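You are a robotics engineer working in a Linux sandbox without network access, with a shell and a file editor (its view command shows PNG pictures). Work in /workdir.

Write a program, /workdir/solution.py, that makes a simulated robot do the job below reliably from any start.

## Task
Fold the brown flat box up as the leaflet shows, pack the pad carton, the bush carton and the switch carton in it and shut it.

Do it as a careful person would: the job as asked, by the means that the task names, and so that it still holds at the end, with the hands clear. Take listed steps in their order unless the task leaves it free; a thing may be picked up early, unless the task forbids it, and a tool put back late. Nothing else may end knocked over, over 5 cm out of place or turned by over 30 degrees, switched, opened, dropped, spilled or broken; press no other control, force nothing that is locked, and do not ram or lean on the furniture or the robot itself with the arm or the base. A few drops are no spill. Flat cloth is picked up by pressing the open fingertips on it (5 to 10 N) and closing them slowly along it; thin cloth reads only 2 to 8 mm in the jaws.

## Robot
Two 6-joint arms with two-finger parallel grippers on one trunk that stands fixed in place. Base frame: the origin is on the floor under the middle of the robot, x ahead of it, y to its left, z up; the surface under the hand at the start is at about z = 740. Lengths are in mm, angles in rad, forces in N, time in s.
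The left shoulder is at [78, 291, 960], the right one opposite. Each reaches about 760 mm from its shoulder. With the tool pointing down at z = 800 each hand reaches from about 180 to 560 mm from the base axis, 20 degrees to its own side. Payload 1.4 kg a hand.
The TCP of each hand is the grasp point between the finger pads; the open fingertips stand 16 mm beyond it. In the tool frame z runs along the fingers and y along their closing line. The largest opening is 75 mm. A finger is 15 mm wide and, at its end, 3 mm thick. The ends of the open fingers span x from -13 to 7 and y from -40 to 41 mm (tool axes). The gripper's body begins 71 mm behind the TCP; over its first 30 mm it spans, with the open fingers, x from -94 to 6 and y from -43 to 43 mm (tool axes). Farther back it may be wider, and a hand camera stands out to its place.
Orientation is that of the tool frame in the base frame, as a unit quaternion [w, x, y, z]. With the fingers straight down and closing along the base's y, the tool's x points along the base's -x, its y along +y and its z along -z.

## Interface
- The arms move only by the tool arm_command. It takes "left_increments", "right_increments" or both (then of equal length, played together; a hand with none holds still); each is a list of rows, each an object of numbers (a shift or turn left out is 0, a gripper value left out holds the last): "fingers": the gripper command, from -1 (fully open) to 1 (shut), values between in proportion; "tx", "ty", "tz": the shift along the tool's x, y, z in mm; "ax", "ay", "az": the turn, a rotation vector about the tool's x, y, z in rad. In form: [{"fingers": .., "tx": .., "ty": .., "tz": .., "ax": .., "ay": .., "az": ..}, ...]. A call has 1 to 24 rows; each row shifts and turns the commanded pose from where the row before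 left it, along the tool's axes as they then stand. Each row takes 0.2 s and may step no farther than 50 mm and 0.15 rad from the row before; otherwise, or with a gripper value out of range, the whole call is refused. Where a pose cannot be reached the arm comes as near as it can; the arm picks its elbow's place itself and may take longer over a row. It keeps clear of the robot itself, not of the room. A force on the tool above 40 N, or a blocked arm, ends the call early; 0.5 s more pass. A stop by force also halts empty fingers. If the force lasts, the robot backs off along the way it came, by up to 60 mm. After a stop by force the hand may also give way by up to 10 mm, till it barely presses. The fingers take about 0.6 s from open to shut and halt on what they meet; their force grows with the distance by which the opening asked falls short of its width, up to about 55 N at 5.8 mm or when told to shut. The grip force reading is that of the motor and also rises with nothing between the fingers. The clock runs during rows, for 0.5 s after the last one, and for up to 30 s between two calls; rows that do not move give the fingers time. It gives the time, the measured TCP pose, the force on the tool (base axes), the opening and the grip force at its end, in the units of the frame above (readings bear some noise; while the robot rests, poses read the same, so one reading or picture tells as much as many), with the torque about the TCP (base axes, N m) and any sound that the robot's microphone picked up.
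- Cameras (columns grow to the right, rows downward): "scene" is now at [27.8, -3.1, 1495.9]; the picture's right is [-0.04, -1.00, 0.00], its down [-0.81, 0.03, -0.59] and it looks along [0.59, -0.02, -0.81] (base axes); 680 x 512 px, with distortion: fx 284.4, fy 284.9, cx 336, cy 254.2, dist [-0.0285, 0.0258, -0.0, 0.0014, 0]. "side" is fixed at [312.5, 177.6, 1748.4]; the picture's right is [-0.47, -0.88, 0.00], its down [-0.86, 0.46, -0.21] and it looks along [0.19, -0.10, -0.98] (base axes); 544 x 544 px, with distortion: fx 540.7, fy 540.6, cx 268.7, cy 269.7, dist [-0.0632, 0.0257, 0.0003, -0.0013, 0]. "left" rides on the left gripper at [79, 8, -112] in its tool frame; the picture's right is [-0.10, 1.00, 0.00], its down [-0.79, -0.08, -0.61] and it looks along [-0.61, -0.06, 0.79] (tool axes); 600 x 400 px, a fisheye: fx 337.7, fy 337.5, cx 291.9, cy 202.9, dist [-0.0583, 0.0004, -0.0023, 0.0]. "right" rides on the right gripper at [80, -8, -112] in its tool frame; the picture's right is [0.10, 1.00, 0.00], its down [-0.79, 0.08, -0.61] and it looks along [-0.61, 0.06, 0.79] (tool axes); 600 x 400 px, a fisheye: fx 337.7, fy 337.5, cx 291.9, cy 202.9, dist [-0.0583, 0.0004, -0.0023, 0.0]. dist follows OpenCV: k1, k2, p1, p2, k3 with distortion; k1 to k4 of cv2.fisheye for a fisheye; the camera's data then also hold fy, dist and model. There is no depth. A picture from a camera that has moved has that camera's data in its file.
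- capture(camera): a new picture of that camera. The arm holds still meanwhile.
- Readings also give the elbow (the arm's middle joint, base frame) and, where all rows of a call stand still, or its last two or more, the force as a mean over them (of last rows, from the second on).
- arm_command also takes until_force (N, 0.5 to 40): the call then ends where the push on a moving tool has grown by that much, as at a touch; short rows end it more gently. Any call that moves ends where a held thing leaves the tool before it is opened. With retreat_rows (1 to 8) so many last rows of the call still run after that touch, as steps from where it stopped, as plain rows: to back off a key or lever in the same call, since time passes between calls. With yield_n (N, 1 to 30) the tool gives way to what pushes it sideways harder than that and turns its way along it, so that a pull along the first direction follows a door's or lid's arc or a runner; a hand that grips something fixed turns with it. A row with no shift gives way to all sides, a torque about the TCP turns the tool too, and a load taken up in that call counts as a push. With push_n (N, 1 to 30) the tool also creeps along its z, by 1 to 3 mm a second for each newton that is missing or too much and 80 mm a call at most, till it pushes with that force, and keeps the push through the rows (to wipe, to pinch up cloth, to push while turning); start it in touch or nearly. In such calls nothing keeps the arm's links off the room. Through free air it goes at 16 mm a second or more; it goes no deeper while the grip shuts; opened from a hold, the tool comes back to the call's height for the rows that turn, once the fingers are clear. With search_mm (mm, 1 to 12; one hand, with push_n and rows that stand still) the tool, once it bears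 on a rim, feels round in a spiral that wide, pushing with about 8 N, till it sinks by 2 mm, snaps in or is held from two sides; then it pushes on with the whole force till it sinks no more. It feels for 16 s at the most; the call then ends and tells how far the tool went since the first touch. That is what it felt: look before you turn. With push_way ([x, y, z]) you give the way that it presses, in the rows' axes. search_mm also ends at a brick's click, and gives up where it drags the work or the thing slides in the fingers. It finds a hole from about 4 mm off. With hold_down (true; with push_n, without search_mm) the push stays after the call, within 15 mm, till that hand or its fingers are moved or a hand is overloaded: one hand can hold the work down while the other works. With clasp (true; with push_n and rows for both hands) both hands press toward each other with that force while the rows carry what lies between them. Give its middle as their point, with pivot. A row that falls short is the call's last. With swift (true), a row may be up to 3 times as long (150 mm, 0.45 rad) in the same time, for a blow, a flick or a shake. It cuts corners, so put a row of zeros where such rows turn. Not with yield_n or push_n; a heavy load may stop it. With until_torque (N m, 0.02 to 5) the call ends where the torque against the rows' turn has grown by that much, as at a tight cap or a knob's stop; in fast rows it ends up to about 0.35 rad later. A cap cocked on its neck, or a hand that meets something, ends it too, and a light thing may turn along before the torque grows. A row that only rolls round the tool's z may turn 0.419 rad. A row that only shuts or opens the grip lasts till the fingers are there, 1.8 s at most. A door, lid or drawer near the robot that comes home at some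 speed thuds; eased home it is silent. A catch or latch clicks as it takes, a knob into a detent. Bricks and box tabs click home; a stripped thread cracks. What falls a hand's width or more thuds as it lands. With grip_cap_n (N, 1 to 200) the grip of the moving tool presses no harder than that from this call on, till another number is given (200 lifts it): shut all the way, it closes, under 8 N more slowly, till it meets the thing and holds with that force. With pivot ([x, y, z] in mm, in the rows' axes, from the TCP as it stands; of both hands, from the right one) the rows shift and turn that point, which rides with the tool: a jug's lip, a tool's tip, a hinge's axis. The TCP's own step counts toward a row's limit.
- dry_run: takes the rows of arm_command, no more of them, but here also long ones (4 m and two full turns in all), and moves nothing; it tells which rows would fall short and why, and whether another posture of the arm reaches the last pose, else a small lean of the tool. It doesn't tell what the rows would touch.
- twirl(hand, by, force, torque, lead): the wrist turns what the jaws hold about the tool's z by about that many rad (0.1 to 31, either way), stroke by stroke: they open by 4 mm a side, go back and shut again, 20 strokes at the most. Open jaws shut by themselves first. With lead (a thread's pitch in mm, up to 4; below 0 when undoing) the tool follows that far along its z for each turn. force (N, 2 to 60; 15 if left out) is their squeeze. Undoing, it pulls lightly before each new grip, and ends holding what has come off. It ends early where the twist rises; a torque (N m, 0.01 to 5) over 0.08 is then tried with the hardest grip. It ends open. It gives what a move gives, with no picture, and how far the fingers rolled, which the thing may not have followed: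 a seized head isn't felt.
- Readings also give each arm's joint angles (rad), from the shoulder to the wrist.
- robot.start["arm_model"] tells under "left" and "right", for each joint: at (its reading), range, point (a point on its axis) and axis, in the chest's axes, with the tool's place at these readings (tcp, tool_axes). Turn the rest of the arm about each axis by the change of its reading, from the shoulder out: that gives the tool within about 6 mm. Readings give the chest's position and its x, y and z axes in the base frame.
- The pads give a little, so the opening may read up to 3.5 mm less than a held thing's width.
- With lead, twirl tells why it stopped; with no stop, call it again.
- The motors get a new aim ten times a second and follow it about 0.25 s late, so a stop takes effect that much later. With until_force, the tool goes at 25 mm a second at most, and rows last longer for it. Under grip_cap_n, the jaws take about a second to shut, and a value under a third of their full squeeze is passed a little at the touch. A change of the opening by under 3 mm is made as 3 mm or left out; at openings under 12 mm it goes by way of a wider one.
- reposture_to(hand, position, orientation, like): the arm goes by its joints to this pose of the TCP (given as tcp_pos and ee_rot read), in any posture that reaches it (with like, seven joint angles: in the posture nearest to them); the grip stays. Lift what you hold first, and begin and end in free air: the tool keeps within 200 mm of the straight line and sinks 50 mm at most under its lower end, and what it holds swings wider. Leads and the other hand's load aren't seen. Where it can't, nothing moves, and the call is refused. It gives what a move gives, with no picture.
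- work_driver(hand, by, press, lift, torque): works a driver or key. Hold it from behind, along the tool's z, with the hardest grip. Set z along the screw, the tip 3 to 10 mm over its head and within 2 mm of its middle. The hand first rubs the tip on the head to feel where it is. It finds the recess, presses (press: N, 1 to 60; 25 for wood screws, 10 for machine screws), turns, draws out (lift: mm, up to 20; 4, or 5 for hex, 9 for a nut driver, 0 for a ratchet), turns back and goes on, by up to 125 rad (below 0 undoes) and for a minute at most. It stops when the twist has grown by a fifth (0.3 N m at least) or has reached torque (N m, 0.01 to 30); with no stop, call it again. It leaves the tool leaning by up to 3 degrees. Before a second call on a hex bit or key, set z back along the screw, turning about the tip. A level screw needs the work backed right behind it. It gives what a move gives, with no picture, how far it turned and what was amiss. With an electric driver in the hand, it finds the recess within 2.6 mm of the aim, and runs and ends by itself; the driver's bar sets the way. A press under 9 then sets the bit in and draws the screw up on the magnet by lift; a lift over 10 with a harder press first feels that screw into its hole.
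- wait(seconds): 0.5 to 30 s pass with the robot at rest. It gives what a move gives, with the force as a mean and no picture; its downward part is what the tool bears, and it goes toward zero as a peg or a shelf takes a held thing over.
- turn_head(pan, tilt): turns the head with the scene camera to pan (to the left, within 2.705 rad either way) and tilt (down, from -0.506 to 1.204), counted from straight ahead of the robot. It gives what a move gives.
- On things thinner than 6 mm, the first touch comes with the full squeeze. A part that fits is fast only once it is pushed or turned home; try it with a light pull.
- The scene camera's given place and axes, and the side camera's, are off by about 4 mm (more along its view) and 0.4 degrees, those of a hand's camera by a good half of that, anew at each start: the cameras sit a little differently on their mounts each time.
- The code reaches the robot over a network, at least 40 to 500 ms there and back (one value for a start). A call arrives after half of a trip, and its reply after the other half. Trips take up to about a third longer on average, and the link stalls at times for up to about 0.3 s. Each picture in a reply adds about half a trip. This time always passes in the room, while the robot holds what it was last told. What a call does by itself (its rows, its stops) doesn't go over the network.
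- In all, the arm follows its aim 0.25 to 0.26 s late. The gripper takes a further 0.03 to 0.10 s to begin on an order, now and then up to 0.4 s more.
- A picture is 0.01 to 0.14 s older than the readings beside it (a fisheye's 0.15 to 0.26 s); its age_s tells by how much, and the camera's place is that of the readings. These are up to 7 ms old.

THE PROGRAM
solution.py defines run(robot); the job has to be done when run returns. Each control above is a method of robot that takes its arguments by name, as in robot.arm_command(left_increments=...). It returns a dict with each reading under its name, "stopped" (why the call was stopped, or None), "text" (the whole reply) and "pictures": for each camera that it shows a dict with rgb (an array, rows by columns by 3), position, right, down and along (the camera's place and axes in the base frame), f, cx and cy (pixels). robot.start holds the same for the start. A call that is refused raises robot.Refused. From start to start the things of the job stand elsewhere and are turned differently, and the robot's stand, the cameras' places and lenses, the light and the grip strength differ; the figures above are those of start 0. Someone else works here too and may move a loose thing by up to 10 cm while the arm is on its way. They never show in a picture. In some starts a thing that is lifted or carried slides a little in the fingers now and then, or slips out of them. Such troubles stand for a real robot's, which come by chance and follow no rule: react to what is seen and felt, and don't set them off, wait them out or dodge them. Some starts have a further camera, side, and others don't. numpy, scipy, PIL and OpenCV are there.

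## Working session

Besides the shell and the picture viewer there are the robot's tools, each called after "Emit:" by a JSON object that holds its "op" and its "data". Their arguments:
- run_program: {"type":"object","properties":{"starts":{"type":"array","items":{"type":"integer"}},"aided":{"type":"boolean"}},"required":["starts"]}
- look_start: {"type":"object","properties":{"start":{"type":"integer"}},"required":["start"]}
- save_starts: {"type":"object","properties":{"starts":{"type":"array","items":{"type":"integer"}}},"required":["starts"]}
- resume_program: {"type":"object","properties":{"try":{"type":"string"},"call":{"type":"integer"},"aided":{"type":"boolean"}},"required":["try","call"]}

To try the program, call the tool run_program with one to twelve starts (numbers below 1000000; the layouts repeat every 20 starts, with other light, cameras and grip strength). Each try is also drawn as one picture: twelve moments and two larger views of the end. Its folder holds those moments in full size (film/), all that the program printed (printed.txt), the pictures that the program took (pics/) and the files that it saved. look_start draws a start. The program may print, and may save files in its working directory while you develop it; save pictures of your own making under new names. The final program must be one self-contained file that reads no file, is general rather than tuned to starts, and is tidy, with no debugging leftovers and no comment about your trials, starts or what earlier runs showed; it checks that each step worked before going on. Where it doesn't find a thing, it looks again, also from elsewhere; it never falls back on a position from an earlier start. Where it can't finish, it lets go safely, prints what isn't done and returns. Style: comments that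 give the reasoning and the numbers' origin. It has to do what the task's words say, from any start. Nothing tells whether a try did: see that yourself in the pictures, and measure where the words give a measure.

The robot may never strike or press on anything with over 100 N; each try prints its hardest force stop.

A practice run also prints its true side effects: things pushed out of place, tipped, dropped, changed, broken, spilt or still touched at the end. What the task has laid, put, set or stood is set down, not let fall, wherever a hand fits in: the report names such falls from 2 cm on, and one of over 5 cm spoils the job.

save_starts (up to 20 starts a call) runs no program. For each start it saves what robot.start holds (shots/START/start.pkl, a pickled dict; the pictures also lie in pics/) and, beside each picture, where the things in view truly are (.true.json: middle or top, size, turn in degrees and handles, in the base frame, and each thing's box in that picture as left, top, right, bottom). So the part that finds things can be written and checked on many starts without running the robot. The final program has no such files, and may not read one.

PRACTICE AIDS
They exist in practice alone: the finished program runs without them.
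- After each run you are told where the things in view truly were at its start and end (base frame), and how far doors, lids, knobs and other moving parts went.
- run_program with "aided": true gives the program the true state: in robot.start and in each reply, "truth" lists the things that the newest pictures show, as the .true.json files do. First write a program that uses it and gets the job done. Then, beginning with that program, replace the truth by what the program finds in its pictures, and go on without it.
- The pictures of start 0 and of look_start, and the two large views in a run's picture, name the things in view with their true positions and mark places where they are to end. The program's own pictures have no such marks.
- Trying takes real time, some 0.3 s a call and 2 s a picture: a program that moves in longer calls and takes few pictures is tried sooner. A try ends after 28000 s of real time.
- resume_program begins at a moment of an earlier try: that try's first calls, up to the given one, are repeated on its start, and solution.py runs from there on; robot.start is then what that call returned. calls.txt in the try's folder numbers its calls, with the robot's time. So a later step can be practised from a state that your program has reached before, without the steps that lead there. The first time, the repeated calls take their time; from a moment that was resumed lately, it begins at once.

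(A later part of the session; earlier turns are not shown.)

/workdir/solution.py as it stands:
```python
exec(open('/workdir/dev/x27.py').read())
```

```bash
cd /workdir; cat dev/s3.py; echo ------; cat dev/s4.py
```

```text
exec(open('/workdir/dev/s2.py').read())
def P(c,name,x,y,z=0): t,R=c.belief.shape().frames[name]; return t+R@vec(x,y,z)
def truebox(c):
    if ON:
        c.look(); sync(c,*CREASES); LOG(c.look()[1],bel(c),c.robot.say())
def grip_front(c,a,x=0):
    sh=c.belief.shape(); axes=hand_axes(-UP,vec(-1,0,0)*abs(sh.axes[0,0])+vec(0,-1,0)*sh.axes[1,0]*np.sign(sh.axes[0,0])); at=W(c,x,-67.9,24)
    c.go(a,Step(at+UP*80,axes,opening=40,speed=230),Step(at,axes,speed=80)); c.go(a,Step(at,axes,opening=0),Step(at,axes),Step(at,axes),grip_cap_n=25)
    return at,axes
def raise_back(c,L,R,h,top=100):
    at,axes=h; f=Fold(c,0,71.5,(0,1),.5); cam=vec(-1,0,0); Rr=226.5
    piv=W(c,0,-73,0); Q=rot(f.M[:,1]*-6*DEG)
    c.go(L,Step(piv+Q@(at-piv)+UP*8,Q@axes,speed=40)); LOG('lifted',c.robot.say(),flap(c))
    def S(u,z,lean,Fu=0,Fz=0,speed=150): return Step(f.hinge+u*f.out+z*UP,f.axes(lean,cam),TIP,0,Fu*f.out+Fz*UP,speed)
    c.go(R,S(Rr+20,70,30,speed=230),S(Rr+20,8,30),S(Rr-12,8,30,speed=60)); LOG('under',c.robot.say(),R.where(),flap(c))
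    def E(t,d=28,lean=30): return S(Rr*np.cos(t*DEG)-d*np.sin(lean*DEG)+6,Rr*np.sin(t*DEG)-d*np.cos(lean*DEG),lean,-.5*np.sin(t*DEG),.5*np.cos(t*DEG))
    c.go(R,E(9)); c.go(L,Step(at,axes,speed=30),Step(at,axes,force=-UP*8,speed=60)); LOG('down',c.robot.say(),R.where(),flap(c))
    for ts in((15,25,35),(45,55,65),(75,85,top)):
        c.go(R,*[E(t) for t in ts]); LOG(ts,c.robot.say(),R.where(),flap(c))
        pass
    c.go(R,*[E(t) for t in(85,70,55,42)],S(Rr*.74+40,Rr*.67,30)); LOG('rest',c.robot.say())
    c.belief.expect('back',50,5); c.belief.expect('lid',3,3)
def turn(c,a,key,root,u,v,r,top,log=True,pitches=(0,)):
    t_,R_=c.belief.shape().frames[PANELS[key][0]]; h=t_+R_@vec(*root,0); u,v,w=R_@vec(*u,0),R_@vec(*v,0),R_[:,2]
    d=lambda t:u*np.cos(t*DEG)+w*np.sin(t*DEG)
    t0=c.belief.angle(key); cands=[]; A=lambda t,s,p:hand_axes(-v,s*d(t))@rot(vec(0,p*DEG,0))
    for s in(1,-1):
        for p in pitches:
            ts=None
            for t in range(top,int(t0)-10,-8):
                if reach_margin(a,h+r*d(t),A(t,s,p))<.14: break
                ts=t
            if ts is not None: cands.append((max(ts,t0,0)+abs(p-pitches[0])*.2,ts,s,p))
    _,ts,s,p=min(cands); ts=max(ts,t0)
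    def S(t,op,z=0,ta=None,**k): return Step(h+r*d(t)+v*z,A(t if ta is None else ta,s,p),TIP,op,**k)
    def go(n,*sts,**k):
        c.go(a,*sts,**k)
        if log: e=a.where()-sts[-1].at; LOG('  ',n,vec(e@u,e@w,e@v),'op %.1f'%a.opening,'F',vec(a.felt@u,a.felt@w,a.felt@v),c.robot.say())
    LOG('  turn',key,'from %.0f'%t0,'grip at',ts,s,p)
    tm=(t0+ts)/2; op=min(75,40+(ts-t0)*.7)
    up=S(tm,op,70,ts,speed=230); up.axes=eased(a,up.at,up.axes)
    c.go(a,up,S(tm,op,0,ts,speed=80),S(ts,min(op,30),speed=40),S(ts,16),S(ts,16)); go('grip',S(ts,0),S(ts,0),S(ts,0))
    go('top',*[S(t,0,speed=100) for t in np.linspace(ts,top,14)[1:]])
    c.pause(10); rest=.585*(top-17)
    up=S(rest,30,70,speed=230); up.axes=eased(a,up.at,up.axes)
    go('back',*[S(t,0,speed=100) for t in np.linspace(top,rest,6)[1:]],S(rest,30),S(rest,30),S(rest,30,30,speed=100),up)
    c.belief.expect(key,rest,4)
def wing(c,a,sx,top=155): turn(c,a,('wing',sx),(97*sx,220),(sx,0),(0,1),31,top)
def carry(c,a,h,goal,press=8):
    at,axes=h; m=c.belief.mean; o0=vec(m[0],m[1],TABLE); Q=rot(UP*wrap(goal[2]-m[2])); at2=vec(goal[0],goal[1],TABLE)+Q@(at-o0)
    c.go(a,Step(at,axes,speed=60),Step(at+UP*8,axes,speed=60),Step(at2+UP*8,Q@axes,speed=100),Step(at2,Q@axes,speed=30),Step(at2,Q@axes,force=-UP*press,speed=60))
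    m[:3]=goal; c.belief.shaken(4,2); return at2,Q@axes
def flap(c):
    if ON: c.picture('scene'); return c.robot.T['brown flat box lid flap']['centre']
def raise_back(c,L,R,h,top=20):
    at,axes=h; f=Fold(c,0,71.5,(0,1),.5); cam=vec(-1,0,0); Rr=226.5
    piv=W(c,0,-73,0); Q=rot(f.M[:,1]*-9*DEG)
    c.go(L,Step(piv+Q@(at-piv)+UP*6,Q@axes,speed=40)); LOG('lifted',c.robot.say(),flap(c))
    def S(u,z,lean,Fu=0,Fz=0,speed=150): return Step(f.hinge+u*f.out+z*UP,f.axes(lean,cam),TIP,0,Fu*f.out+Fz*UP,speed)
    c.go(R,S(Rr+25,80,30,speed=230),S(Rr+15,10,45),S(Rr-48,10,45,speed=60)); LOG('under',c.robot.say(),R.where(),flap(c))
    def E(t,lid,F=.7):
        p=51*f.rad(t)+135*f.rad(t+lid); return S(p@f.out,p[2],np.interp(t,(30,80),(45,25)),F*f.tan(t+lid)@f.out,F*f.tan(t+lid)[2])
    c.move({R:[E(5,0),E(5,0)],L:[Step(at,axes,speed=30),Step(at,axes,force=-UP*8,speed=60)]}); LOG('down',c.robot.say(),R.where(),flap(c))
    for ts in(((15,5),(25,10),(40,13)),((55,13),(70,13),(80,13)),((90,13),(90,top))):
        c.go(R,*[E(*t) for t in ts]); LOG(ts,c.robot.say(),R.where()-E(*ts[-1]).at)
        pass
    c.go(R,*[E(t,0,0) for t in(85,70,55,42,36)],S(Rr*.74+50,Rr*.67,35)); LOG('rest',c.robot.say())
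    c.belief.expect('back',46,5); c.belief.expect('lid',3,3)
def ear(c,a,sx,sy,top=166,lean=1,r=41,log=True):
    key=('ear',sx,sy); sh=c.belief.shape(); u=sh.axes[:,1]*sy; w=-sh.axes[:,0]*sx
    w,v=w*np.cos(lean*DEG)+UP*np.sin(lean*DEG),UP*np.cos(lean*DEG)-w*np.sin(lean*DEG); h=W(c,101.5*sx,68*sy,1.5)+v*30
    d=lambda t:u*np.cos(t*DEG)+w*np.sin(t*DEG)
    t0=c.belief.angle(key)
    cands=[]; A=lambda t,s,p:hand_axes(-v,s*d(t))@rot(vec(0,p*DEG,0))
    for s in(1,-1):
        for p in(0,-10,10):
            ts=None
            for t in range(top,int(t0)-10,-8):
                if reach_margin(a,h+r*d(t),A(t,s,p))<.14: break
                ts=t
            if ts is not None: cands.append((max(ts,t0,0)+abs(p)*.5,ts,s,p))
    _,ts,s,p=min(cands); ts=max(ts,t0)
    def S(t,op,z=0,ta=None,F=0,**k): return Step(h+r*d(t)+v*z,A(t if ta is None else ta,s,p),TIP,op,F*d(t+90),**k)
    def go(n,*sts,**k):
        c.go(a,*sts,**k)
        if log: e=a.where()-sts[-1].at; LOG('  ',n,vec(e@u,e@w,e@v),'op %.1f'%a.opening,'F',vec(a.felt@u,a.felt@w,a.felt@v),c.robot.say())
    LOG('  ear',key,'from',t0,'grip at',ts,s,p)
    tm=(t0+ts)/2; op=min(75,40+(ts-t0)*.7)
    up=S(tm,op,70,ts,speed=230); up.axes=eased(a,up.at,up.axes)
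    go('down',up,S(tm,op,0,ts,speed=80))
    go('at',S(ts,min(op,30),speed=40),S(ts,16),S(ts,16)); go('grip',S(ts,0),S(ts,0),S(ts,0))
    go('half',*[S(t,0,speed=100) for t in np.linspace(ts,90,8)[1:]])
    go('top',*[S(t,0,speed=100) for t in np.linspace(90,top,6)[1:]])
    c.pause(6); rest=.585*(top-17)+3
    up=S(rest,30,70,speed=230); up.axes=eased(a,up.at,up.axes)
    go('back',*[S(t,0,speed=100) for t in np.linspace(top,rest,6)[1:]],S(rest,30),S(rest,30),S(rest,30,30,speed=100),up)
------
exec(open('/workdir/dev/s3.py').read())
class Lid:
    def __init__(s,c,a,psi=28):
        s.c,s.a,s.psi=c,a,psi; s.f=Fold(c,0,71.5,(0,1),.5); s.near=c.belief.shape().axes[:,0]*-np.sign(c.belief.shape().axes[0,0])
    def crease(s,be,la): return s.f.hinge+51*s.f.rad(be)+133*s.f.rad(la)
    def S(s,be,la,ph=None,op=0,r=18,pull=0,F=0,speed=100,shift=ZERO):
        ph=la if ph is None else ph; f=s.f
        ax=hand_axes(-f.rad(ph)*np.cos(s.psi*DEG)-s.near*np.sin(s.psi*DEG),s.near)
        return Step(s.crease(be,la)+r*f.rad(ph)+shift,ax,TIP,op,pull*f.rad(la)+F*f.tan(la),speed)
    def go(s,n,*sts,**k):
        c=s.c; c.go(s.a,*sts,**k); e=s.a.where()-sts[-1].at
        if ON: c.picture('scene'); LOG('  ',n,e@s.f.M,'op %.1f'%s.a.opening,'F',(s.a.felt@s.f.M).round(),c.robot.say())
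def raise_back(c,L,R,h,tilt=32):
    at,axes=h; l=Lid(c,R); f=l.f; piv=W(c,0,-73,0); Q=lambda t:rot(f.M[:,1]*-t*DEG)
    T=lambda t,**k:Step(piv+Q(t)@(at-piv),Q(t)@axes,speed=100,**k); sh=lambda t:piv+Q(t)@(f.hinge-piv)-f.hinge
    c.go(L,*[T(t) for t in np.linspace(0,tilt,5)[1:]])
    be,la=tilt-4,tilt-6
    c.go(R,l.S(be,la,la+10,70,r=90,speed=230,shift=sh(tilt))); l.go('at',l.S(be,la,la+5,70,shift=sh(tilt)),l.S(be,la,la+5,20,shift=sh(tilt)),l.S(be,la,la+5,0,shift=sh(tilt)),l.S(be,la,la+5,0,shift=sh(tilt)),grip_cap_n=200)
    ts=np.linspace(tilt,0,5)[1:]
    c.move({L:[T(t) for t in ts]+[T(0,force=-UP*8)],R:[l.S(be,la+4,la+5,shift=sh(t)) for t in ts]+[l.S(be,la+4,la+5)]})
    l.go('half',*[l.S(b,b+8,b+4,pull=1.5,F=.7) for b in(35,48,60)])
    l.go('up',*[l.S(b,b+10,b+2,pull=1.5,F=.8) for b in(72,82,90)]); c.pause(3)
    l.go('prefold',*[l.S(b,100,94,pull=p,F=1) for b,p in((75,0),(60,-1),(45,-2.5),(28,-4))]); c.pause(3)
    l.go('rest',l.S(33,88,pull=-2),l.S(39,73),l.S(39,73,op=40),l.S(39,73,op=40),l.S(39,73,op=40,r=80))
    c.belief.expect('back',39,5); c.belief.expect('lid',34,5)
def fold_flap(c,a,be1=20,la1=32,ph1=160,psi=28):
    l=Lid(c,a,psi); be=c.belief.angle('back'); la=be+c.belief.angle('lid')
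    c.go(a,l.S(be,la,op=60,r=90,speed=230)); l.go('at',l.S(be,la,op=60),l.S(be,la,op=20),l.S(be,la),l.S(be,la),grip_cap_n=200)
    mix=lambda k,p0,p1:np.array(p0)*(1-k)+np.array(p1)*k
    top=(be1,la1,ph1)
    l.go('top',*[l.S(*mix(k,(be,la,la),top),F=-1.2*k) for k in np.linspace(0,1,9)[1:]]); c.pause(5)
    rest=.6*(ph1-la1-17); end=(be-5,la-18,la-18+rest)
    l.go('rest',*[l.S(*mix(k,top,end)) for k in np.linspace(0,1,5)[1:]],l.S(*end,op=30),l.S(*end,op=30),l.S(*end,op=30,r=70))
    c.belief.expect('back',end[0],5); c.belief.expect('lid',end[1]-end[0],5); c.belief.expect('flap',rest,5)
def wing(c,a,sx,top=160): turn(c,a,('wing',sx),(97*sx,222),(sx,0),(0,1),31,top)
def grip_front(c,a,x=-55,pitch=0,cam=1):
    sh=c.belief.shape(); near=sh.axes[:,0]*-np.sign(sh.axes[0,0]); axes=hand_axes(-UP*np.cos(pitch*DEG)-near*np.sin(pitch*DEG),near*cam); at=W(c,0,-67.9,24)+near*x
    c.go(a,Step(at+UP*80,axes,opening=40,speed=230),Step(at,axes,speed=80)); c.go(a,Step(at,axes,opening=0),Step(at,axes),Step(at,axes),grip_cap_n=25)
    return at,axes
def wing(c,a,sx,top=168,p=0): turn(c,a,('wing',sx),(97*sx,224),(sx,0),(0,1),31,top,pitches=(p,))
def let_go(c,a,h):
    at,axes=h; c.go(a,Step(at,axes,speed=60),Step(at,axes,opening=30),Step(at,axes),Step(at+UP*70,axes))
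def shut(c,L,R):
    f=Fold(c,0,71.5,(0,1),.5); cam=vec(-1,0,0); be0=c.belief.angle('back'); la0=be0+c.belief.angle('lid')
    def S(la,lean,op,be=None,a=22,F=0,Fu=0,gap=0,speed=100):
        be=np.interp(la,(la0,150),(be0,76)) if be is None else be
        C=f.hinge+51*f.rad(be)+133*f.rad(la); axes=f.axes(-lean,cam,-10); h=axes[:,2]; n=f.tan(la)
        tip=C+(a*h if h@n<0 else -a*f.rad(la))-1.5*n+gap*f.out
        return Step(tip,axes,vec(0,np.sign(axes[:,1]@f.out)*op/2,15),op,F*n+Fu*f.out,speed)
    def go(n,*sts,r=None):
        c.move({L:sts,R:[r]*len(sts)} if r else {L:sts})
        if ON: c.picture('scene'); LOG('  ',n,(L.where(sts[-1].point)-sts[-1].at)@f.M,'op %.1f'%L.opening,'F',(L.felt@f.M).round(),(R.where()-r.at)@f.M if r else '',c.robot.say())
    s0=S(la0,0,70,gap=20); up=Step(s0.at+UP*80,s0.axes,s0.point,70,speed=230); up.axes=eased(L,up.at,up.axes,up.point)
    c.go(L,up,s0); go('up',*[S(la,0,70,F=.4) for la in np.linspace(la0,95,4)])
    go('over',S(110,4,70,F=.5),S(125,10,70,F=.6)); go('140',S(140,16,70,F=.8)); go('150',S(150,20,70,F=1))
    ax=f.axes(18,cam); B=lambda u,z=38,F=0,**k:Step(f.hinge+u*f.out+z*UP,ax,TIP,0,-F*f.out,**k)
    c.go(R,B(45,110,speed=230),B(35)); go('fence',S(153,20,70,88,F=1),r=B(4,F=1,speed=40))
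    go('flap',S(155,22,45,88,F=1,Fu=1),S(156,24,29,88,F=.5,Fu=2.5),r=B(4,F=3.5))
    go('in',S(161,26,29,88,F=1,Fu=2.5,speed=30),S(165,26,29,88,F=1.5,Fu=2.5,speed=30),r=B(4,F=3.5))
    go('free',S(166,5,40,88,F=1.5,speed=30),r=B(4,F=1.5))
    go('down',S(173,0,40,90,F=2,speed=30),r=B(4,F=1.5)); go('home',S(180,0,40,90,F=4,speed=30),r=B(4,F=1.5))
    go('press',S(180,0,40,90,F=10,speed=30),r=B(4,F=1.5)); c.pause(3)
    go('off',S(180,0,40,90),r=B(30)); st=S(180,0,40,90); st.at=st.at+UP*90; go('away',st,r=B(50,120)); c.pause(10); truebox(c)
def pack(c,name,slot):
    c.picture('scene'); t=c.robot.T[name] if ON else TT[name]; at=vec(*t['centre'][:2],TABLE+4); a=c.left if at[1]>0 else c.right; w=t['size'][1]; LOG(name,t['size'],t['yaw'])
    best=None; long=rot(UP*t['yaw']*DEG)[:,0]; sh=c.belief.shape(); to=W(c,slot,0,7.5)
    for s in(1,-1):
      for s2 in(1,-1):
        for p in(0,10,-10,20,-20,30,-30):
          for ln in(0,10,-10,20,-20):
            A=hand_axes(-UP,long*s)@rot(vec(0,p*DEG,0)); A=rot(long*ln*DEG)@A; B=hand_axes(-UP,sh.axes[:,1]*s2)@rot(vec(0,p*DEG,0)); cost=abs(p)+2*abs(ln)+40*max(0,-B[:,2]@sh.axes[:,1])
            if (best is None or cost<best[0]) and min(reach_margin(a,at,A),reach_margin(a,to,B))>.15: best=cost,A,B,p,ln
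    _,A,B,p,ln=best; LOG('  ',p,ln)
    up=lambda at,A,h,**k:Step(at+UP*h,eased(a,at+UP*h,A),**k)
    c.go(a,up(at,A,200,opening=min(75,w+30),speed=230),up(at,A,30),Step(at,A,speed=60)); c.go(a,Step(at,A,opening=0),Step(at,A),Step(at,A),Step(at,A),grip_cap_n=20); LOG('   op',a.opening)
    c.go(a,up(at,A,30,speed=80),up(at,A,200),up(to,B,200,speed=200),up(to,B,55),Step(to+UP*6,B,speed=80),Step(to,B,force=-UP*1,speed=20))
    c.go(a,Step(to,B,opening=w+10),Step(to,B),Step(to,B),up(to,B,55,speed=80),up(to,B,200)); park(c,a)
    if ON: c.picture('scene'); LOG('  ',c.robot.T[name]['centre'],c.robot.T[name]['yaw'],to,c.robot.say())
def shut(c,L,R):
    f=Fold(c,0,71.5,(0,1),.5); cam=vec(-1,0,0); be0=c.belief.angle('back'); la0=be0+c.belief.angle('lid')
    def S(la,s,lean,op,be=None,F=0,Fu=0,gap=0,speed=100):
        be=np.interp(la,(la0,150),(be0,76)) if be is None else be; axes=f.axes(lean,cam); n=f.tan(la)
        return Step(f.hinge+51*f.rad(be)+s*f.rad(la)-(3+gap)*n,axes,vec(0,-np.sign(axes[:,1]@f.out)*op/2,15),op,F*n-Fu*f.out,speed)
    def V(la,be=87,s=52,z=36,**k):
        st=S(la,s,30,60,be,**k); d=f.hinge+z*f.rad(be)-1.5*f.tan(be)-st.at
        return S(la,s,np.arctan2(-d[2],d@f.out)/DEG,np.linalg.norm(d),be,**k)
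    B=lambda y,z,lean,F=0,Fz=0,speed=60:Step(W(c,0,y,z),f.axes(-lean,cam),TIP,0,F*f.out+Fz*UP,speed)
    def go(n,r,l=None):
        c.move({R:r,L:l if isinstance(l,list) else [l]*len(r)} if l else {R:r})
        if ON: c.picture('scene'); LOG('  ',n,((R.where(R.step.point)-R.step.at)@f.M)[::2],'op %.1f'%R.opening,'F',(R.felt@f.M)[::2].round(),'L',((L.where()-L.step.at)@f.M)[::2],(L.felt@f.M)[::2].round(),c.robot.say())
    s0=S(la0,27,60,0,gap=22); up=Step(s0.at+UP*110+f.out*150,f.axes(35,cam),speed=230,opening=0); low=Step(s0.at+UP*20+f.out*70,s0.axes)
    go('at',[up,low,s0],[B(-110,150,10,speed=230),B(-110,100,30,speed=230),B(-76,25,38)])
    go('up',[S(la0,27,60,0,be0),S(70,27,52,0,40,F=.8),S(88,27,42,0,55,F=1.2)],B(-75,25,38,1))
    go('over',[S(106,25,36,0,70,F=1.8),S(120,23,34,40,82,F=2.3)],B(-75,25,38,2))
    go('130',[S(130,23,34,60,90,F=2.7)],B(-75,25,38,2))
    go('147',[S(140,30,34,75,90,F=3),S(147,42,34,75,89,F=2.7)],B(-75,25,38,2))
    go('V',[V(152,F=2.3,Fu=1,speed=40)],B(-75,25,38,2))
    go('to flap',[V(152,F=2.3)]*3,[B(-84,40,30),B(-90,66,20),B(-82,66,20)])
    go('flap',[V(152,F=1.5,Fu=1.5),V(152,F=2,Fu=2.5)],[B(-70,66,20,1.2),B(-59,66,20,2.5)])
    go('in',[V(158,F=3,Fu=2.5,speed=20),V(163,F=4,Fu=2.5,speed=20)],[B(-59,60,20,2.5),B(-59,58,20,2.5)])
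    go('in2',[V(168,F=5,Fu=2.5,speed=20)],B(-60,58,20,2.5))
    go('free',[V(169,F=4,Fu=1,speed=20)]*2,[B(-75,60,20),B(-85,100,20)])
    go('home',[V(175,90,F=5,Fu=1,speed=20),V(180,90,F=8,Fu=1,speed=20)])
    go('press',[V(180,90,F=8,Fu=1)]*3,[B(-52,75,15),B(-52,54,15,speed=30),B(-52,54,15,Fz=-10)]); c.pause(5)
    go('off',[S(180,60,30,75,90),S(180,60,30,75,90,gap=80)])
    c.go(L,B(-52,54,15),B(-52,64,15,speed=10),B(-52,150,15)); truebox(c); c.pause(20); truebox(c)
TT={'pad carton':dict(centre=[377,341],yaw=-11,size=[74,54,17]),'bush carton':dict(centre=[601,-307],yaw=54,size=[60,32,20]),'switch carton':dict(centre=[410,-372],yaw=-56,size=[64,30,22])}
def shut(c,L,R):
    f=Fold(c,0,71.5,(0,1),.5); cam=vec(-1,0,0); be0=c.belief.angle('back'); la0=be0+c.belief.angle('lid')
    def S(la,s,lean,op,be=None,F=0,Fu=0,gap=0,speed=100):
        be=np.interp(la,(la0,150),(be0,76)) if be is None else be; axes=f.axes(lean,cam); n=f.tan(la)
        return Step(f.hinge+51*f.rad(be)+s*f.rad(la)-(3+gap)*n,axes,vec(0,-np.sign(axes[:,1]@f.out)*op/2,15),op,F*n-Fu*f.out,speed)
    def V(la,be=87,s=52,z=36,**k):
        st=S(la,s,30,60,be,**k); d=f.hinge+z*f.rad(be)-1.5*f.tan(be)-st.at
        return S(la,s,np.arctan2(-d[2],d@f.out)/DEG,np.linalg.norm(d),be,**k)
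    B=lambda y,z,lean,F=0,Fz=0,speed=60:Step(W(c,0,y,z),f.axes(-lean,cam),TIP,0,F*f.out+Fz*UP,speed)
    def C(la,ph,r=25,a=22,F=0,Fu=0,gap=0,speed=60,lean=None,op=None):
        k=f.hinge+51*f.rad(89)+133*f.rad(la); up=k-a*f.rad(la)-(1.5+gap)*f.tan(la); lo=k+r*f.rad(la+ph)-1.5*f.tan(la+ph); d=up-lo
        axes=f.axes(-np.arctan2(d[2],d@f.out)/DEG if lean is None else -lean,cam); op=op or np.linalg.norm(d)
        return Step(up,axes,vec(0,np.sign(axes[:,1]@f.out)*op/2,15),op,F*f.tan(la)+Fu*f.out,speed)
    def go(n,r,l=None):
        c.move({R:r,L:l if isinstance(l,list) else [l]*len(r)} if l else {R:r})
        if ON: c.picture('scene'); LOG('  ',n,((R.where(R.step.point)-R.step.at)@f.M)[::2],'op %.1f'%R.opening,'F',(R.felt@f.M)[::2].round(),'L',((L.where(L.step.point)-L.step.at)@f.M)[::2],(L.felt@f.M)[::2].round(),c.robot.say())
    s0=S(la0,27,60,0,gap=22); up=Step(s0.at+UP*110+f.out*150,f.axes(35,cam),speed=230,opening=0); low=Step(s0.at+UP*20+f.out*70,s0.axes)
    go('at',[up,low,s0],[B(-110,150,10,speed=230),B(-110,100,30,speed=230),B(-76,25,38)])
    go('up',[S(la0,27,60,0,be0),S(70,27,52,0,40,F=.8),S(88,27,42,0,55,F=1.2)],B(-75,25,38,1))
    go('over',[S(106,25,36,0,70,F=1.8),S(120,23,34,40,82,F=2.3)],B(-75,25,38,2))
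    go('130',[S(130,23,34,60,90,F=2.7)],B(-75,25,38,2))
    go('147',[S(140,30,34,75,90,F=3),S(147,42,34,75,89,F=2.7)],B(-75,25,38,2))
    go('V',[V(148,z=42,F=1.2,speed=40)],B(-75,25,38,1))
    go('to flap',[V(148,z=42,F=1.2)]*4,[B(-90,30,38),B(-125,110,25,speed=150),C(150,70,gap=25,lean=20,op=60,speed=150),C(153,70,F=1.5,lean=20,op=60)])
    K=lambda Fu:V(148,z=42,Fu=Fu)
    go('lid',[K(1)],[C(158,72,F=1.8,lean=20,op=50)])
    go('flap',[K(2.5),K(4.5)],[C(158,85,F=1.8,Fu=1.5),C(158,106,F=1.8,Fu=3.5)])
    go('in',[K(4.5)]*2,[C(162,106,F=1.8,Fu=3.5,speed=30),C(166,103,F=2,Fu=3.5,speed=30)])
    go('free',[K(2.5),K(1)],[C(166,90,F=2.5,Fu=2,lean=15,op=36),C(167,90,F=2.5,lean=0,op=50)])
    go('down',[K(1)],[C(174,90,F=3,lean=0,op=50,speed=30)])
    go('home',[K(1)],[C(180,90,F=4,lean=0,op=50,speed=30)])
    go('press',[K(1)],[C(180,90,F=10,lean=0,op=50,speed=30)]); c.pause(5)
    st=K(0); go('off',[st,Step(st.at+UP*90+f.out*50,st.axes,st.point)])
    c.go(L,C(180,90,lean=0,op=50,speed=30),C(180,90,lean=0,op=50,gap=10,speed=10),C(180,90,lean=0,op=50,gap=130)); truebox(c); c.pause(20); truebox(c)
```

```bash
cd /workdir; cat dev/h.py; for f in 5 17 23 24 25 26 27; do echo "--- x$f"; cat dev/x$f.py; done; cat dev/chk.sh; cat dev/o.py; cat dev/last.sh; cat dev/sh.py
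```

```text
# dev harness: logging, truth, checkpoints
import glob, pickle, json, sys, time, os
for _f in sorted(glob.glob(''+globals().get('SRC','/workdir/dev/src_old')+'/*.py')): exec(compile(open(_f).read(),_f,'exec'))
np.set_printoptions(suppress=True,precision=1,linewidth=200)
_log=open('log.txt','w')
def LOG(*a): print(*a,file=_log,flush=True)
SHORT={'front wall':'front','wall top':'top','inner wall':'inner','back wall':'back','lid':'lid','lid flap':'flap','right side':('side',1),'left side':('side',-1),'right lid wing':('wing',1),'left lid wing':('wing',-1),
 'right back ear':('ear',1,1),'right front ear':('ear',1,-1),'left back ear':('ear',-1,1),'left front ear':('ear',-1,-1)}
def nm(k): return k if isinstance(k,str) else k[0][0]+''.join('+-'[s<0] for s in k[1:])
class Spy:
    def __init__(s,r): s.r=r; s.start=r.start; s.Refused=r.Refused; s.n=0; s.last=r.start; s.T={}; s.told={}; s.note(r.start)
    def note(s,rep):
        s.last=rep
        for t in rep.get('truth',[]): s.T[t['name']]=t
        s.fresh={t['name'] for t in rep.get('truth',[])}
    def __getattr__(s,k):
        f=getattr(s.r,k)
        def g(**kw):
            s.n+=1; rep=f(**kw)
            if k!='dry_run':
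                s.note(rep)
                for l in rep['text'].split('\n'):
                    if any(w in l for w in('sound','short','stopped','reach','click','hear','thud')) and 'held thing' not in l: LOG('   !',s.n,l[:70 if 'held thing' in l else 200])
            return rep
        return g
    def angles(s): return {k:s.T['brown flat box '+n].get('now',0) for n,k in SHORT.items() if 'brown flat box '+n in s.fresh}
    def box(s):
        t=s.T.get('brown flat box'); return None if t is None else vec(*t['centre'][:2],t['yaw'])
    def say(s):
        t=s.T.get('brown flat box',{}); b='box %s %s t%s '%([int(v) for v in t['centre']],t['yaw'],t['tilt']) if t else ''; b,s.lb=(b if b!=vars(s).get('lb') else ''),b
        return ('#%d '%s.n)+b+' '.join('%s=%.0f'%(nm(k),v) for k,v in s.angles().items() if abs(v-s.told.get(k,0))>1.5 and not s.told.update({k:v}))
def plain(o): return {k:v for k,v in vars(o).items() if not isinstance(v,(Belief,Arm,Spy,Cell)) and k not in('arms','robot','step') and not callable(v)}
def checkpoint(c,name):
    d=dict(n=c.robot.n,cell=plain(c),refs={k:v.name for k,v in vars(c).items() if isinstance(v,Arm)},belief=plain(c.belief),left=plain(c.left),right=plain(c.right))
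    pickle.dump(d,open(name+'.pkl','wb')); LOG('CHECKPOINT',name,'call',c.robot.n,'t',c.robot.last.get('t'))
def restore(robot,path,cls=None):
    d=pickle.load(open('/workdir/runs/'+path+'.pkl','rb')); c=object.__new__(cls or Cell); vars(c).update(d['cell']); c.robot=robot; robot.n=d['n']
    c.belief=Belief(); vars(c.belief).update(d['belief'])
    for h in('left','right'):
        a=object.__new__(Arm); vars(a).update(d[h]); a.belief=c.belief; setattr(c,h,a)
    c.arms=(c.left,c.right)
    for k,v in d['refs'].items(): setattr(c,k,getattr(c,v))
    return c
def overlay(pic,shape):
    im=pic.rgb.copy()
    for u in silhouette(shape,pic)[2]:
        if np.abs(u).max()<2000: cv2.circle(im,(int(round(u[0])),int(round(u[1]))),1,(255,0,0),-1)
    return im
def save(name,im): cv2.imwrite(name+'.png',im[...,::-1])
def guarded(fn,c):
    import traceback
    try: fn(c)
    except (Exception,SystemExit): LOG(traceback.format_exc()[-400:])
--- x5
exec(open('/workdir/dev/h.py').read()); exec(open('/workdir/dev/s1.py').read())
def row(a,p,q):
    (p0,R0),(p1,R1)=p,q; return dict(zip(("tx","ty","tz","ax","ay","az"),np.r_[R0.T@(p1-p0),rotvec(R0.T@R1)].tolist()))
def run(robot):
    robot=Spy(robot); c=Cell(robot); b=c.belief; L,R=c.arms
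    c.move({a:[Step(vec(300,420*a.side,950),DOWN,opening=75,speed=230)] for a in c.arms})
    pic=c.picture('scene'); place,score=find_blank(pic); b.mean[:3]=place; b.observe(pic,HEAD,np.kron(np.eye(2),pic.axes),pic.position)
    for a in c.arms:
        for (x,y,z),tilt,roll in (((260,130,880),0,0),((330,170,830),15,80),((400,40,820),20,-30),((300,-60,830),20,-90),((430,110,800),0,90),((300,60,790),10,30),((380,200,800),-10,0)):
            at=vec(x,y*a.side,z)+vec(0,b.mean[1],0)*.5
            c.go(a,Step(at,easy_axes(a,at,tilt,roll),speed=230)); before=a.where(); pic,fit=c.look(a)
            LOG(a.name,'corr',a.where()-before,fit,b.mean[ARMS[a.name]][6:9])
        park(c,a)
    for k in range(2):
        drag(c,vec(400,30,np.pi),{L:(0,-95),R:(0,150)}); c.look(L); c.look(R); LOG(robot.say(),b.mean[:2],b.mean[2]/DEG)
    park(c); checkpoint(c,'placed')
    rng=np.random.default_rng(0); D=[]
    while len(D)<110:
        p=vec(rng.uniform(270,450),rng.uniform(-120,0),rng.uniform(730,800)); Rr=easy_axes(R,p,rng.uniform(0,25),rng.uniform(-100,100))
        d=rot(UP*rng.uniform(-1.6,1.6))@vec(0,1,0); q=p+d*300+UP*rng.uniform(-30,50); Rl=easy_axes(L,p+d*150,rng.uniform(-5,25),rng.uniform(-100,100))@rot(vec(rng.uniform(-.3,.3),0,0))
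        P=[q-d*12*i for i in range(22)]
        if R.solve(p,Rr)[1]<.1 or min(L.solve(P[i],Rl)[1] for i in(0,10,21))<.1 or min(q[0],P[-1][0])<255: continue
        lr=[{},row(L,L.command,(P[0],Rl))]+[row(L,(P[i],Rl),(P[i+1],Rl)) for i in range(21)]; rr=[row(R,R.command,(p,Rr))]+[{}]*22
        try: D.append((p,Rr,P,Rl,robot.dry_run(left_increments=lr,right_increments=rr)['text']))
        except robot.Refused as e: LOG(e); break
    pickle.dump(D,open('dry.pkl','wb')); LOG(D[0][-1][:600])
--- x17
exec(open('/workdir/dev/s2.py').read())
def body(c):
    L,R=c.arms
    side(c,-1); drag(c,vec(385,30,np.pi),{L:(0,-155),R:(0,275)}); c.look(L); c.look(R); side(c,1)
    if ON: park(c); c.look(); checkpoint(c,'sides')
FROM='035_start13/far'
def run(robot):
    c=restore(Spy(robot),FROM); guarded(body,c)
--- x23
exec(open('/workdir/dev/s3.py').read())
def body(c):
    L,R=c.arms
    if ON: c.look(); sync(c,*CREASES); LOG(c.robot.say()); c.belief.expect(('ear',-1,1),-44,2); c.look()
    drag(c,vec(368,0,np.pi),{L:(0,-155),R:(0,275)}); c.look(L); c.look(R)
    for a,sy in((L,-1),(R,1)):
        o=c.other(a); h=stand(c,o,0,-160 if sy>0 else 200,180+80*sy,12,70); bear(c,o,h,15)
        for sx in(1,-1):
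            ear(c,a,sx,sy,log=False); c.belief.expect(('ear',sx,sy),88,3); c.belief.shaken(4,1); LOG(c.look(a)[1],c.robot.say())
        leave(c,o,h); park(c,a)
    if ON: park(c); c.look(); checkpoint(c,'ears'); LOG(c.robot.say())
    cam=vec(-1,0,0); at=W(c,0,30,3); hx=easy_axes(R,at,22,-62); h=at,hx,TIP; hover(c,R,at,hx)
    f=Fold(c,0,-71.5,(0,-1),.3)
    flick(c,L,f,f.axes(6,cam),40,105.5,4,(6,14,24,32,40,48,55),lambda:bear(c,R,h,16),20,log=False); f.refresh()
    if ON and c.robot.angles()['front']<12: return
    roll(c,L,f,cam,18,log=False); leave(c,R,h)
    for k in('front','top','inner'): c.belief.expect(k,90,2)
    if ON: park(c); truebox(c); checkpoint(c,'front')
    h=grip_front(c,L); raise_back(c,L,R,h); park(c,R); c.h=carry(c,L,h,vec(410,80,150*DEG))
    if ON: truebox(c); checkpoint(c,'back')
FROM='061_start13/sides'
def run(robot):
    c=restore(Spy(robot),FROM); guarded(body,c)
--- x24
exec(open('/workdir/dev/s4.py').read())
def body(c):
    L,R=c.arms
    h=carry(c,L,grip_front(c,L),vec(385,0,195*DEG),0); c.look(); raise_back(c,L,R,h); park(c,R); h=carry(c,L,h,vec(385,100,159*DEG))
    if ON: c.h=h; truebox(c); checkpoint(c,'back')
    for sx in(1,-1): wing(c,R,sx)
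    park(c,R); c.h=h=carry(c,L,h,vec(395,0,198*DEG))
    if ON: truebox(c); checkpoint(c,'wings')
    fold_flap(c,R); park(c,R)
    if ON: truebox(c); checkpoint(c,'flap')
FROM='074_start13/front'
def run(robot):
    c=restore(Spy(robot),FROM); guarded(body,c)
--- x25
exec(open('/workdir/dev/s4.py').read())
def body(c):
    L,R=c.arms; h=c.h; L.step=Step(*h,force=-UP*8)
    wing(c,R,1); h=carry(c,L,h,vec(380,100,147*DEG)); wing(c,R,-1)
    park(c,R); c.h=h=carry(c,L,h,vec(395,0,198*DEG))
    fold_flap(c,R); park(c,R); h=carry(c,L,h,vec(368,115,180*DEG)); let_go(c,L,h); park(c,L)
    if ON: truebox(c); checkpoint(c,'flap')
    shut(c,L,R)
FROM='075_start13/back'
def run(robot):
    c=restore(Spy(robot),FROM); guarded(body,c)
--- x26
exec(open('/workdir/dev/s4.py').read())
def body(c):
    L,R=c.arms; let_go(c,L,carry(c,L,grip_front(c,L),vec(368,0,np.pi))); park(c,L); c.look()
    pack(c,'pad carton',0); pack(c,'bush carton',-58); pack(c,'switch carton',58)
    if ON: truebox(c); checkpoint(c,'packed')
    shut(c,L,R)
FROM='076_start13/flap'
def run(robot):
    c=restore(Spy(robot),FROM); guarded(body,c)
--- x27
exec(open('/workdir/dev/s4.py').read())
def body(c):
    L,R=c.arms; shut(c,L,R)
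FROM='078_start13/packed'
def run(robot):
    c=restore(Spy(robot),FROM); guarded(body,c)
# usage: chk.sh xN [extra python] -- offline check from the checkpoint FROM named in dev/xN.py; prints only tight spots
python3 -c "
exec(open('/workdir/dev/o.py').read()); exec(open('/workdir/dev/$1.py').read())
Off.picture=lambda *a:0; FakeRobot.box=lambda s:0
c=offline_from(FROM); body(c); $2" 2>&1 | grep -E "(plate|cmd|hands|table|box):(-|[0-9]([., ]|$)|1[0-2]([., ]|$))|lim:(-|0.0)|UNRE|^T|Error|File|xmax:-5[5-9]|xmax:-6|^>|grip at" | cut -c1-130 | head -${N:-14}
echo "exec(open('/workdir/dev/$1.py').read())" > /workdir/solution.py
# offline: runs skills with an ideal robot and reports clearances
import os; os.makedirs('/tmp/o',exist_ok=True); os.chdir('/tmp/o')
exec(open('/workdir/dev/h.py').read())
V=vec; rv=rot; D2R=DEG
exec(open('/workdir/dev/geo.py').read())
from PIL import Image
import builtins
def LOG(*a): builtins.print(*a)
class KK:
    def __init__(s,a): s.a=a
    def chain(s,q):
        p,R,pts,J=s.a.chain(q); return p,R,pts,J[3:].T
def parts(a,q,op): p,R=a.chain(q)[:2]; return hand_parts(p,R,op,KK(a),q)
HULLS={n:Hull([(x,y,z) for x,y in PANELS[n][3] for z in(-1.5,1.5)],nm(n)) for n in NAMES}
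def boxp(sh): return [(HULLS[n],t,R) for n,(t,R) in sh.frames.items()]
class FakeRobot:
    n=0; last={}
    def say(s): return ''
    def angles(s): return {}
class Off:
    verbose=True; frames=[]; leaf=560
    def move(s,paths,**o):
        worst={}
        def note(k,g):
            if k not in worst or g[0]<worst[k][0]: worst[k]=g
        for steps in zip(*paths.values()):
            for a,st in zip(paths,steps):
                try: a.plan(st)
                except Trouble as e: LOG('   UNREACHABLE',e); raise
                if st.opening is not None: a.opening=st.opening
                a.joints=a.goal_joints+FLEX*a.lead; a.reading=a.chain(a.joints)[:2]
                q=a.commanded_joints; note('lim',(round(min((q-a.limits[:,0]).min(),(a.limits[:,1]-q).min()),2),a.name[0]))
                note('lead',(-round(np.linalg.norm(a.command[0]-a.reading[0])),a.name[0]))
            P={a:parts(a,a.goal_joints,a.opening) for a in s.arms}; Q={a:parts(a,a.commanded_joints,a.opening) for a in s.arms}
            note('hands',gap(P[s.left],P[s.right],60)); note('cmd',(round(bgap(rballs(s.left,s.left.commanded_joints),rballs(s.right,s.right.commanded_joints))),))
            for a in paths:
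                note('plate',min(gap(Q[a],PLATE),gap(P[a],PLATE))); z=lowest([h for h in P[a] if h[0].name[:3]!='tip']); note('table',(round(z[0]-740),z[1]))
                note('box',gap([h for h in P[a] if h[0].name[:3]!='tip'],boxp(s.belief.shape()),30))
                note('xmax',(-round(max(((h.v@R.T+p)@vec(1,0,-.25)).max()+185 for h,p,R in P[a])),))
        Off.frames.append([(P[s.left],(90,90,200)),(P[s.right],(90,170,90)),(boxp(s.belief.shape()),(200,160,110)),(PLATE,(80,80,80))])
        if s.verbose: LOG('  ',len(Off.frames)-1,sys._getframe(1).f_code.co_name if sys._getframe(1).f_code.co_name!='go' else sys._getframe(2).f_code.co_name,' '.join(k+':'+','.join(str(x) for x in v if x!='') for k,v in worst.items() if not (k in('hands','cmd') and v[0]>=60 or k=='plate' and v[0]>=40 or k=='box' and v[0]>=30 or k=='table' and v[0]>20 or k=='lim' and v[0]>.3 or k=='lead' and v[0]>-40 or k=='xmax' and v[0]>-520)))
    def look(s,arm=None,**k): return None,(100,100)
    def pause(s,*a,**k): pass
def offline(box,cls=None,mirror=False):
    cls=cls or Cell; r=FakeRobot(); r.start=pickle.load(open('/workdir/shots/13/start.pkl','rb'))
    c=type('O',(Off,cls),{})(r); c.belief.mean[:3]=box[0],box[1],box[2]*DEG
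    for a in c.arms:
        a.joints=a.solve(vec(300,420*a.side,935),hand_axes(-UP,vec(-1,0,0)))[0]; a.reading=a.chain(a.joints)[:2]; a.restart()
    return c
def show(ids,eyes=((0,0,1),(0.01,1,.1)),at=(370,30,790),scale=.9):
    ims=[[render(Off.frames[i],vec(*at)+1000*vec(*e),vec(*at),(440,400),scale) for i in ids] for e in eyes]
    Image.fromarray(np.vstack([np.hstack(r) for r in ims])).save('/workdir/pics/m.png')
def balls(a,q,op):
    p,R,pts,J=a.chain(q); ax=J[3:].T
    B=[(x,y,-68,27) for x in(-75,-45,-14) for y in(-22,22)]+[(x,s*(op/2+10),z,r) for s in(1,-1) for x,z,r in((-3,-5,10),(-12,-28,18),(-8,-55,17),(-45,-50,17),(-82,-60,16))]+[(-44,0,z,34) for z in(-105,-140,-170)]+[(81,y,-116,26) for y in(-8,8)]+[(35,0,-107,14)]
    B=np.array(B,float); w=pts[4]-ax[4]*((pts[4]-pts[3])@ax[4])
    A=[(*w,36),(*(w+unit(pts[4]-w)*35),36)]+[(*(pts[3]+(pts[2]-pts[3])*k),42) for k in(0,.2,.4,.6,.8,1)]
    return np.vstack([np.c_[B[:,:3]@R.T+p,B[:,3]],A])
def rballs(a,q):
    p,R,pts,J=a.chain(q); B=np.array([(-45,0,-190,53),(-42,0,-140,42),(-42,0,-86,38),(-25,0,-45,38),(0,0,-10,30),(86,0,-112,14)],float)
    return np.vstack([np.c_[B[:,:3]@R.T+p,B[:,3]],[(*pts[4],52),(*pts[3],66)]+[(*(pts[3]+(pts[2]-pts[3])*k),45) for k in(.25,.5,.75)]])
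def bgap(A,B): return (np.linalg.norm(A[:,None,:3]-B[None,:,:3],axis=2)-A[:,None,3]-B[None,:,3]).min()
def pgap(A): return (np.linalg.norm(np.maximum(np.c_[A[:,0]-162,np.maximum(A[:,2]-862,805-A[:,2])],0),axis=1)-A[:,3]).min()
def record(c,a,fn):
    # runs fn, gives the worker's true and commanded balls
    out=[]; plan=a.plan
    def spy(st):
        r=plan(st); op=a.opening if st.opening is None else st.opening; out.append((balls(a,a.goal_joints,op),rballs(a,a.commanded_joints))); return r
    a.plan=spy; v=Off.verbose; Off.verbose=False
    try: fn()
    finally: del a.plan; Off.verbose=v
    return np.vstack([o[0] for o in out]),np.vstack([o[1] for o in out])
def best_hold(c,h,rec,spots,force=16,tilts=(0,5,10,15,20),rolls=range(-110,111,15),n=4):
    res=[]
    for x,y in spots:
        at=W(c,x,y,3); best=[]
        for t in tilts:
            for r in rolls:
                ax=easy_axes(h,at,t,r); q,m=h.solve(at-ax@TIP,ax)
                if m<.1: continue
                F=-UP*force; ql=q+h.chain(q)[3].T@(np.r_[F,np.cross(ax@TIP,F)]/1000)/STIFFNESS
                if min((ql-h.limits[:,0]).min(),(h.limits[:,1]-ql).min())<.05: continue
                A,B=balls(h,q,0),balls(h,ql,0); g=(bgap(A,rec[0]),bgap(rballs(h,ql),rec[1]),pgap(B))
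                best.append((round(min(g)),t,r,[round(v) for v in g]))
        if best: res.append(((x,y),sorted(best)[::-1][:2]))
    for r in res: LOG(r)
def offline_from(path,cls=None):
    cls=cls or Cell; c=restore(FakeRobot(),path,type('O',(Off,cls),{}))
    for a in c.arms: a.joints=a.goal_joints
    return c
LINK,SPH=pickle.load(open('/workdir/dev/spheres.pkl','rb'))
def rballs(a,q):
    p,Rr,pts,J=a.chain(q); ax=J[3:].T
    F=[(o,hand_axes(z,x)) for o,z,x in((pts[1],ax[1],pts[2]-pts[1]),(pts[3],ax[3],pts[2]-pts[3]),(pts[3],ax[3],ax[4]),(pts[4],ax[4],ax[5]))]+[(p,Rr)]
    return np.array([(*(F[k][0]+F[k][1]@s[:3]),s[3]) for k,s in zip(LINK,SPH)])
def stance(a,yaw,pitch):
    return hand_axes(-UP,rot(UP*yaw*DEG)@vec(1,0,0))@rot(vec(0,pitch*DEG,0))
def best_stance(c,h,rec,spots,force=16,pitches=(-25,-15,0,15,25),yaws=range(0,360,15),op=70):
    for x,y in spots:
        at=W(c,x,y,3); best=[]
        for t in pitches:
            for r in yaws:
                ax=stance(h,r,t); q,m=h.solve(at-ax@TIP,ax)
                if m<.1: continue
                F=-UP*force; ql=q+h.chain(q)[3].T@(np.r_[F,np.cross(ax@TIP,F)]/1000)/STIFFNESS
                if min((ql-h.limits[:,0]).min(),(h.limits[:,1]-ql).min())<.05: continue
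                A,B=balls(h,q,op),balls(h,ql,op); g=(bgap(A,rec[0]),bgap(rballs(h,ql),rec[1]),pgap(B))
                best.append((round(min(g)),r,t,[round(v) for v in g]))
        if best: LOG((x,y),sorted(best)[::-1][:3])
d=$(ls -d /workdir/runs/* | tail -1); echo $d; cut -c1-${W:-170} $d/log.txt
import sys,glob,numpy as np,cv2
from PIL import Image
cols,sc=int(sys.argv[1]),float(sys.argv[2]); ims=[np.array(Image.open(f).convert('RGB')) for f in sys.argv[3:]]
h=max(i.shape[0] for i in ims); w=max(i.shape[1] for i in ims); M=np.zeros((h*((len(ims)+cols-1)//cols),w*cols,3),'u1')
for k,i in enumerate(ims):
    i=i.copy(); cv2.putText(i,sys.argv[3+k].split('/')[-1][:-4],(4,22),0,.8,(255,255,0),2); M[k//cols*h:k//cols*h+i.shape[0],k%cols*w:k%cols*w+i.shape[1]]=i
Image.fromarray(cv2.resize(M,None,fx=sc,fy=sc,interpolation=cv2.INTER_AREA)).save('/workdir/pics/m.png')
```

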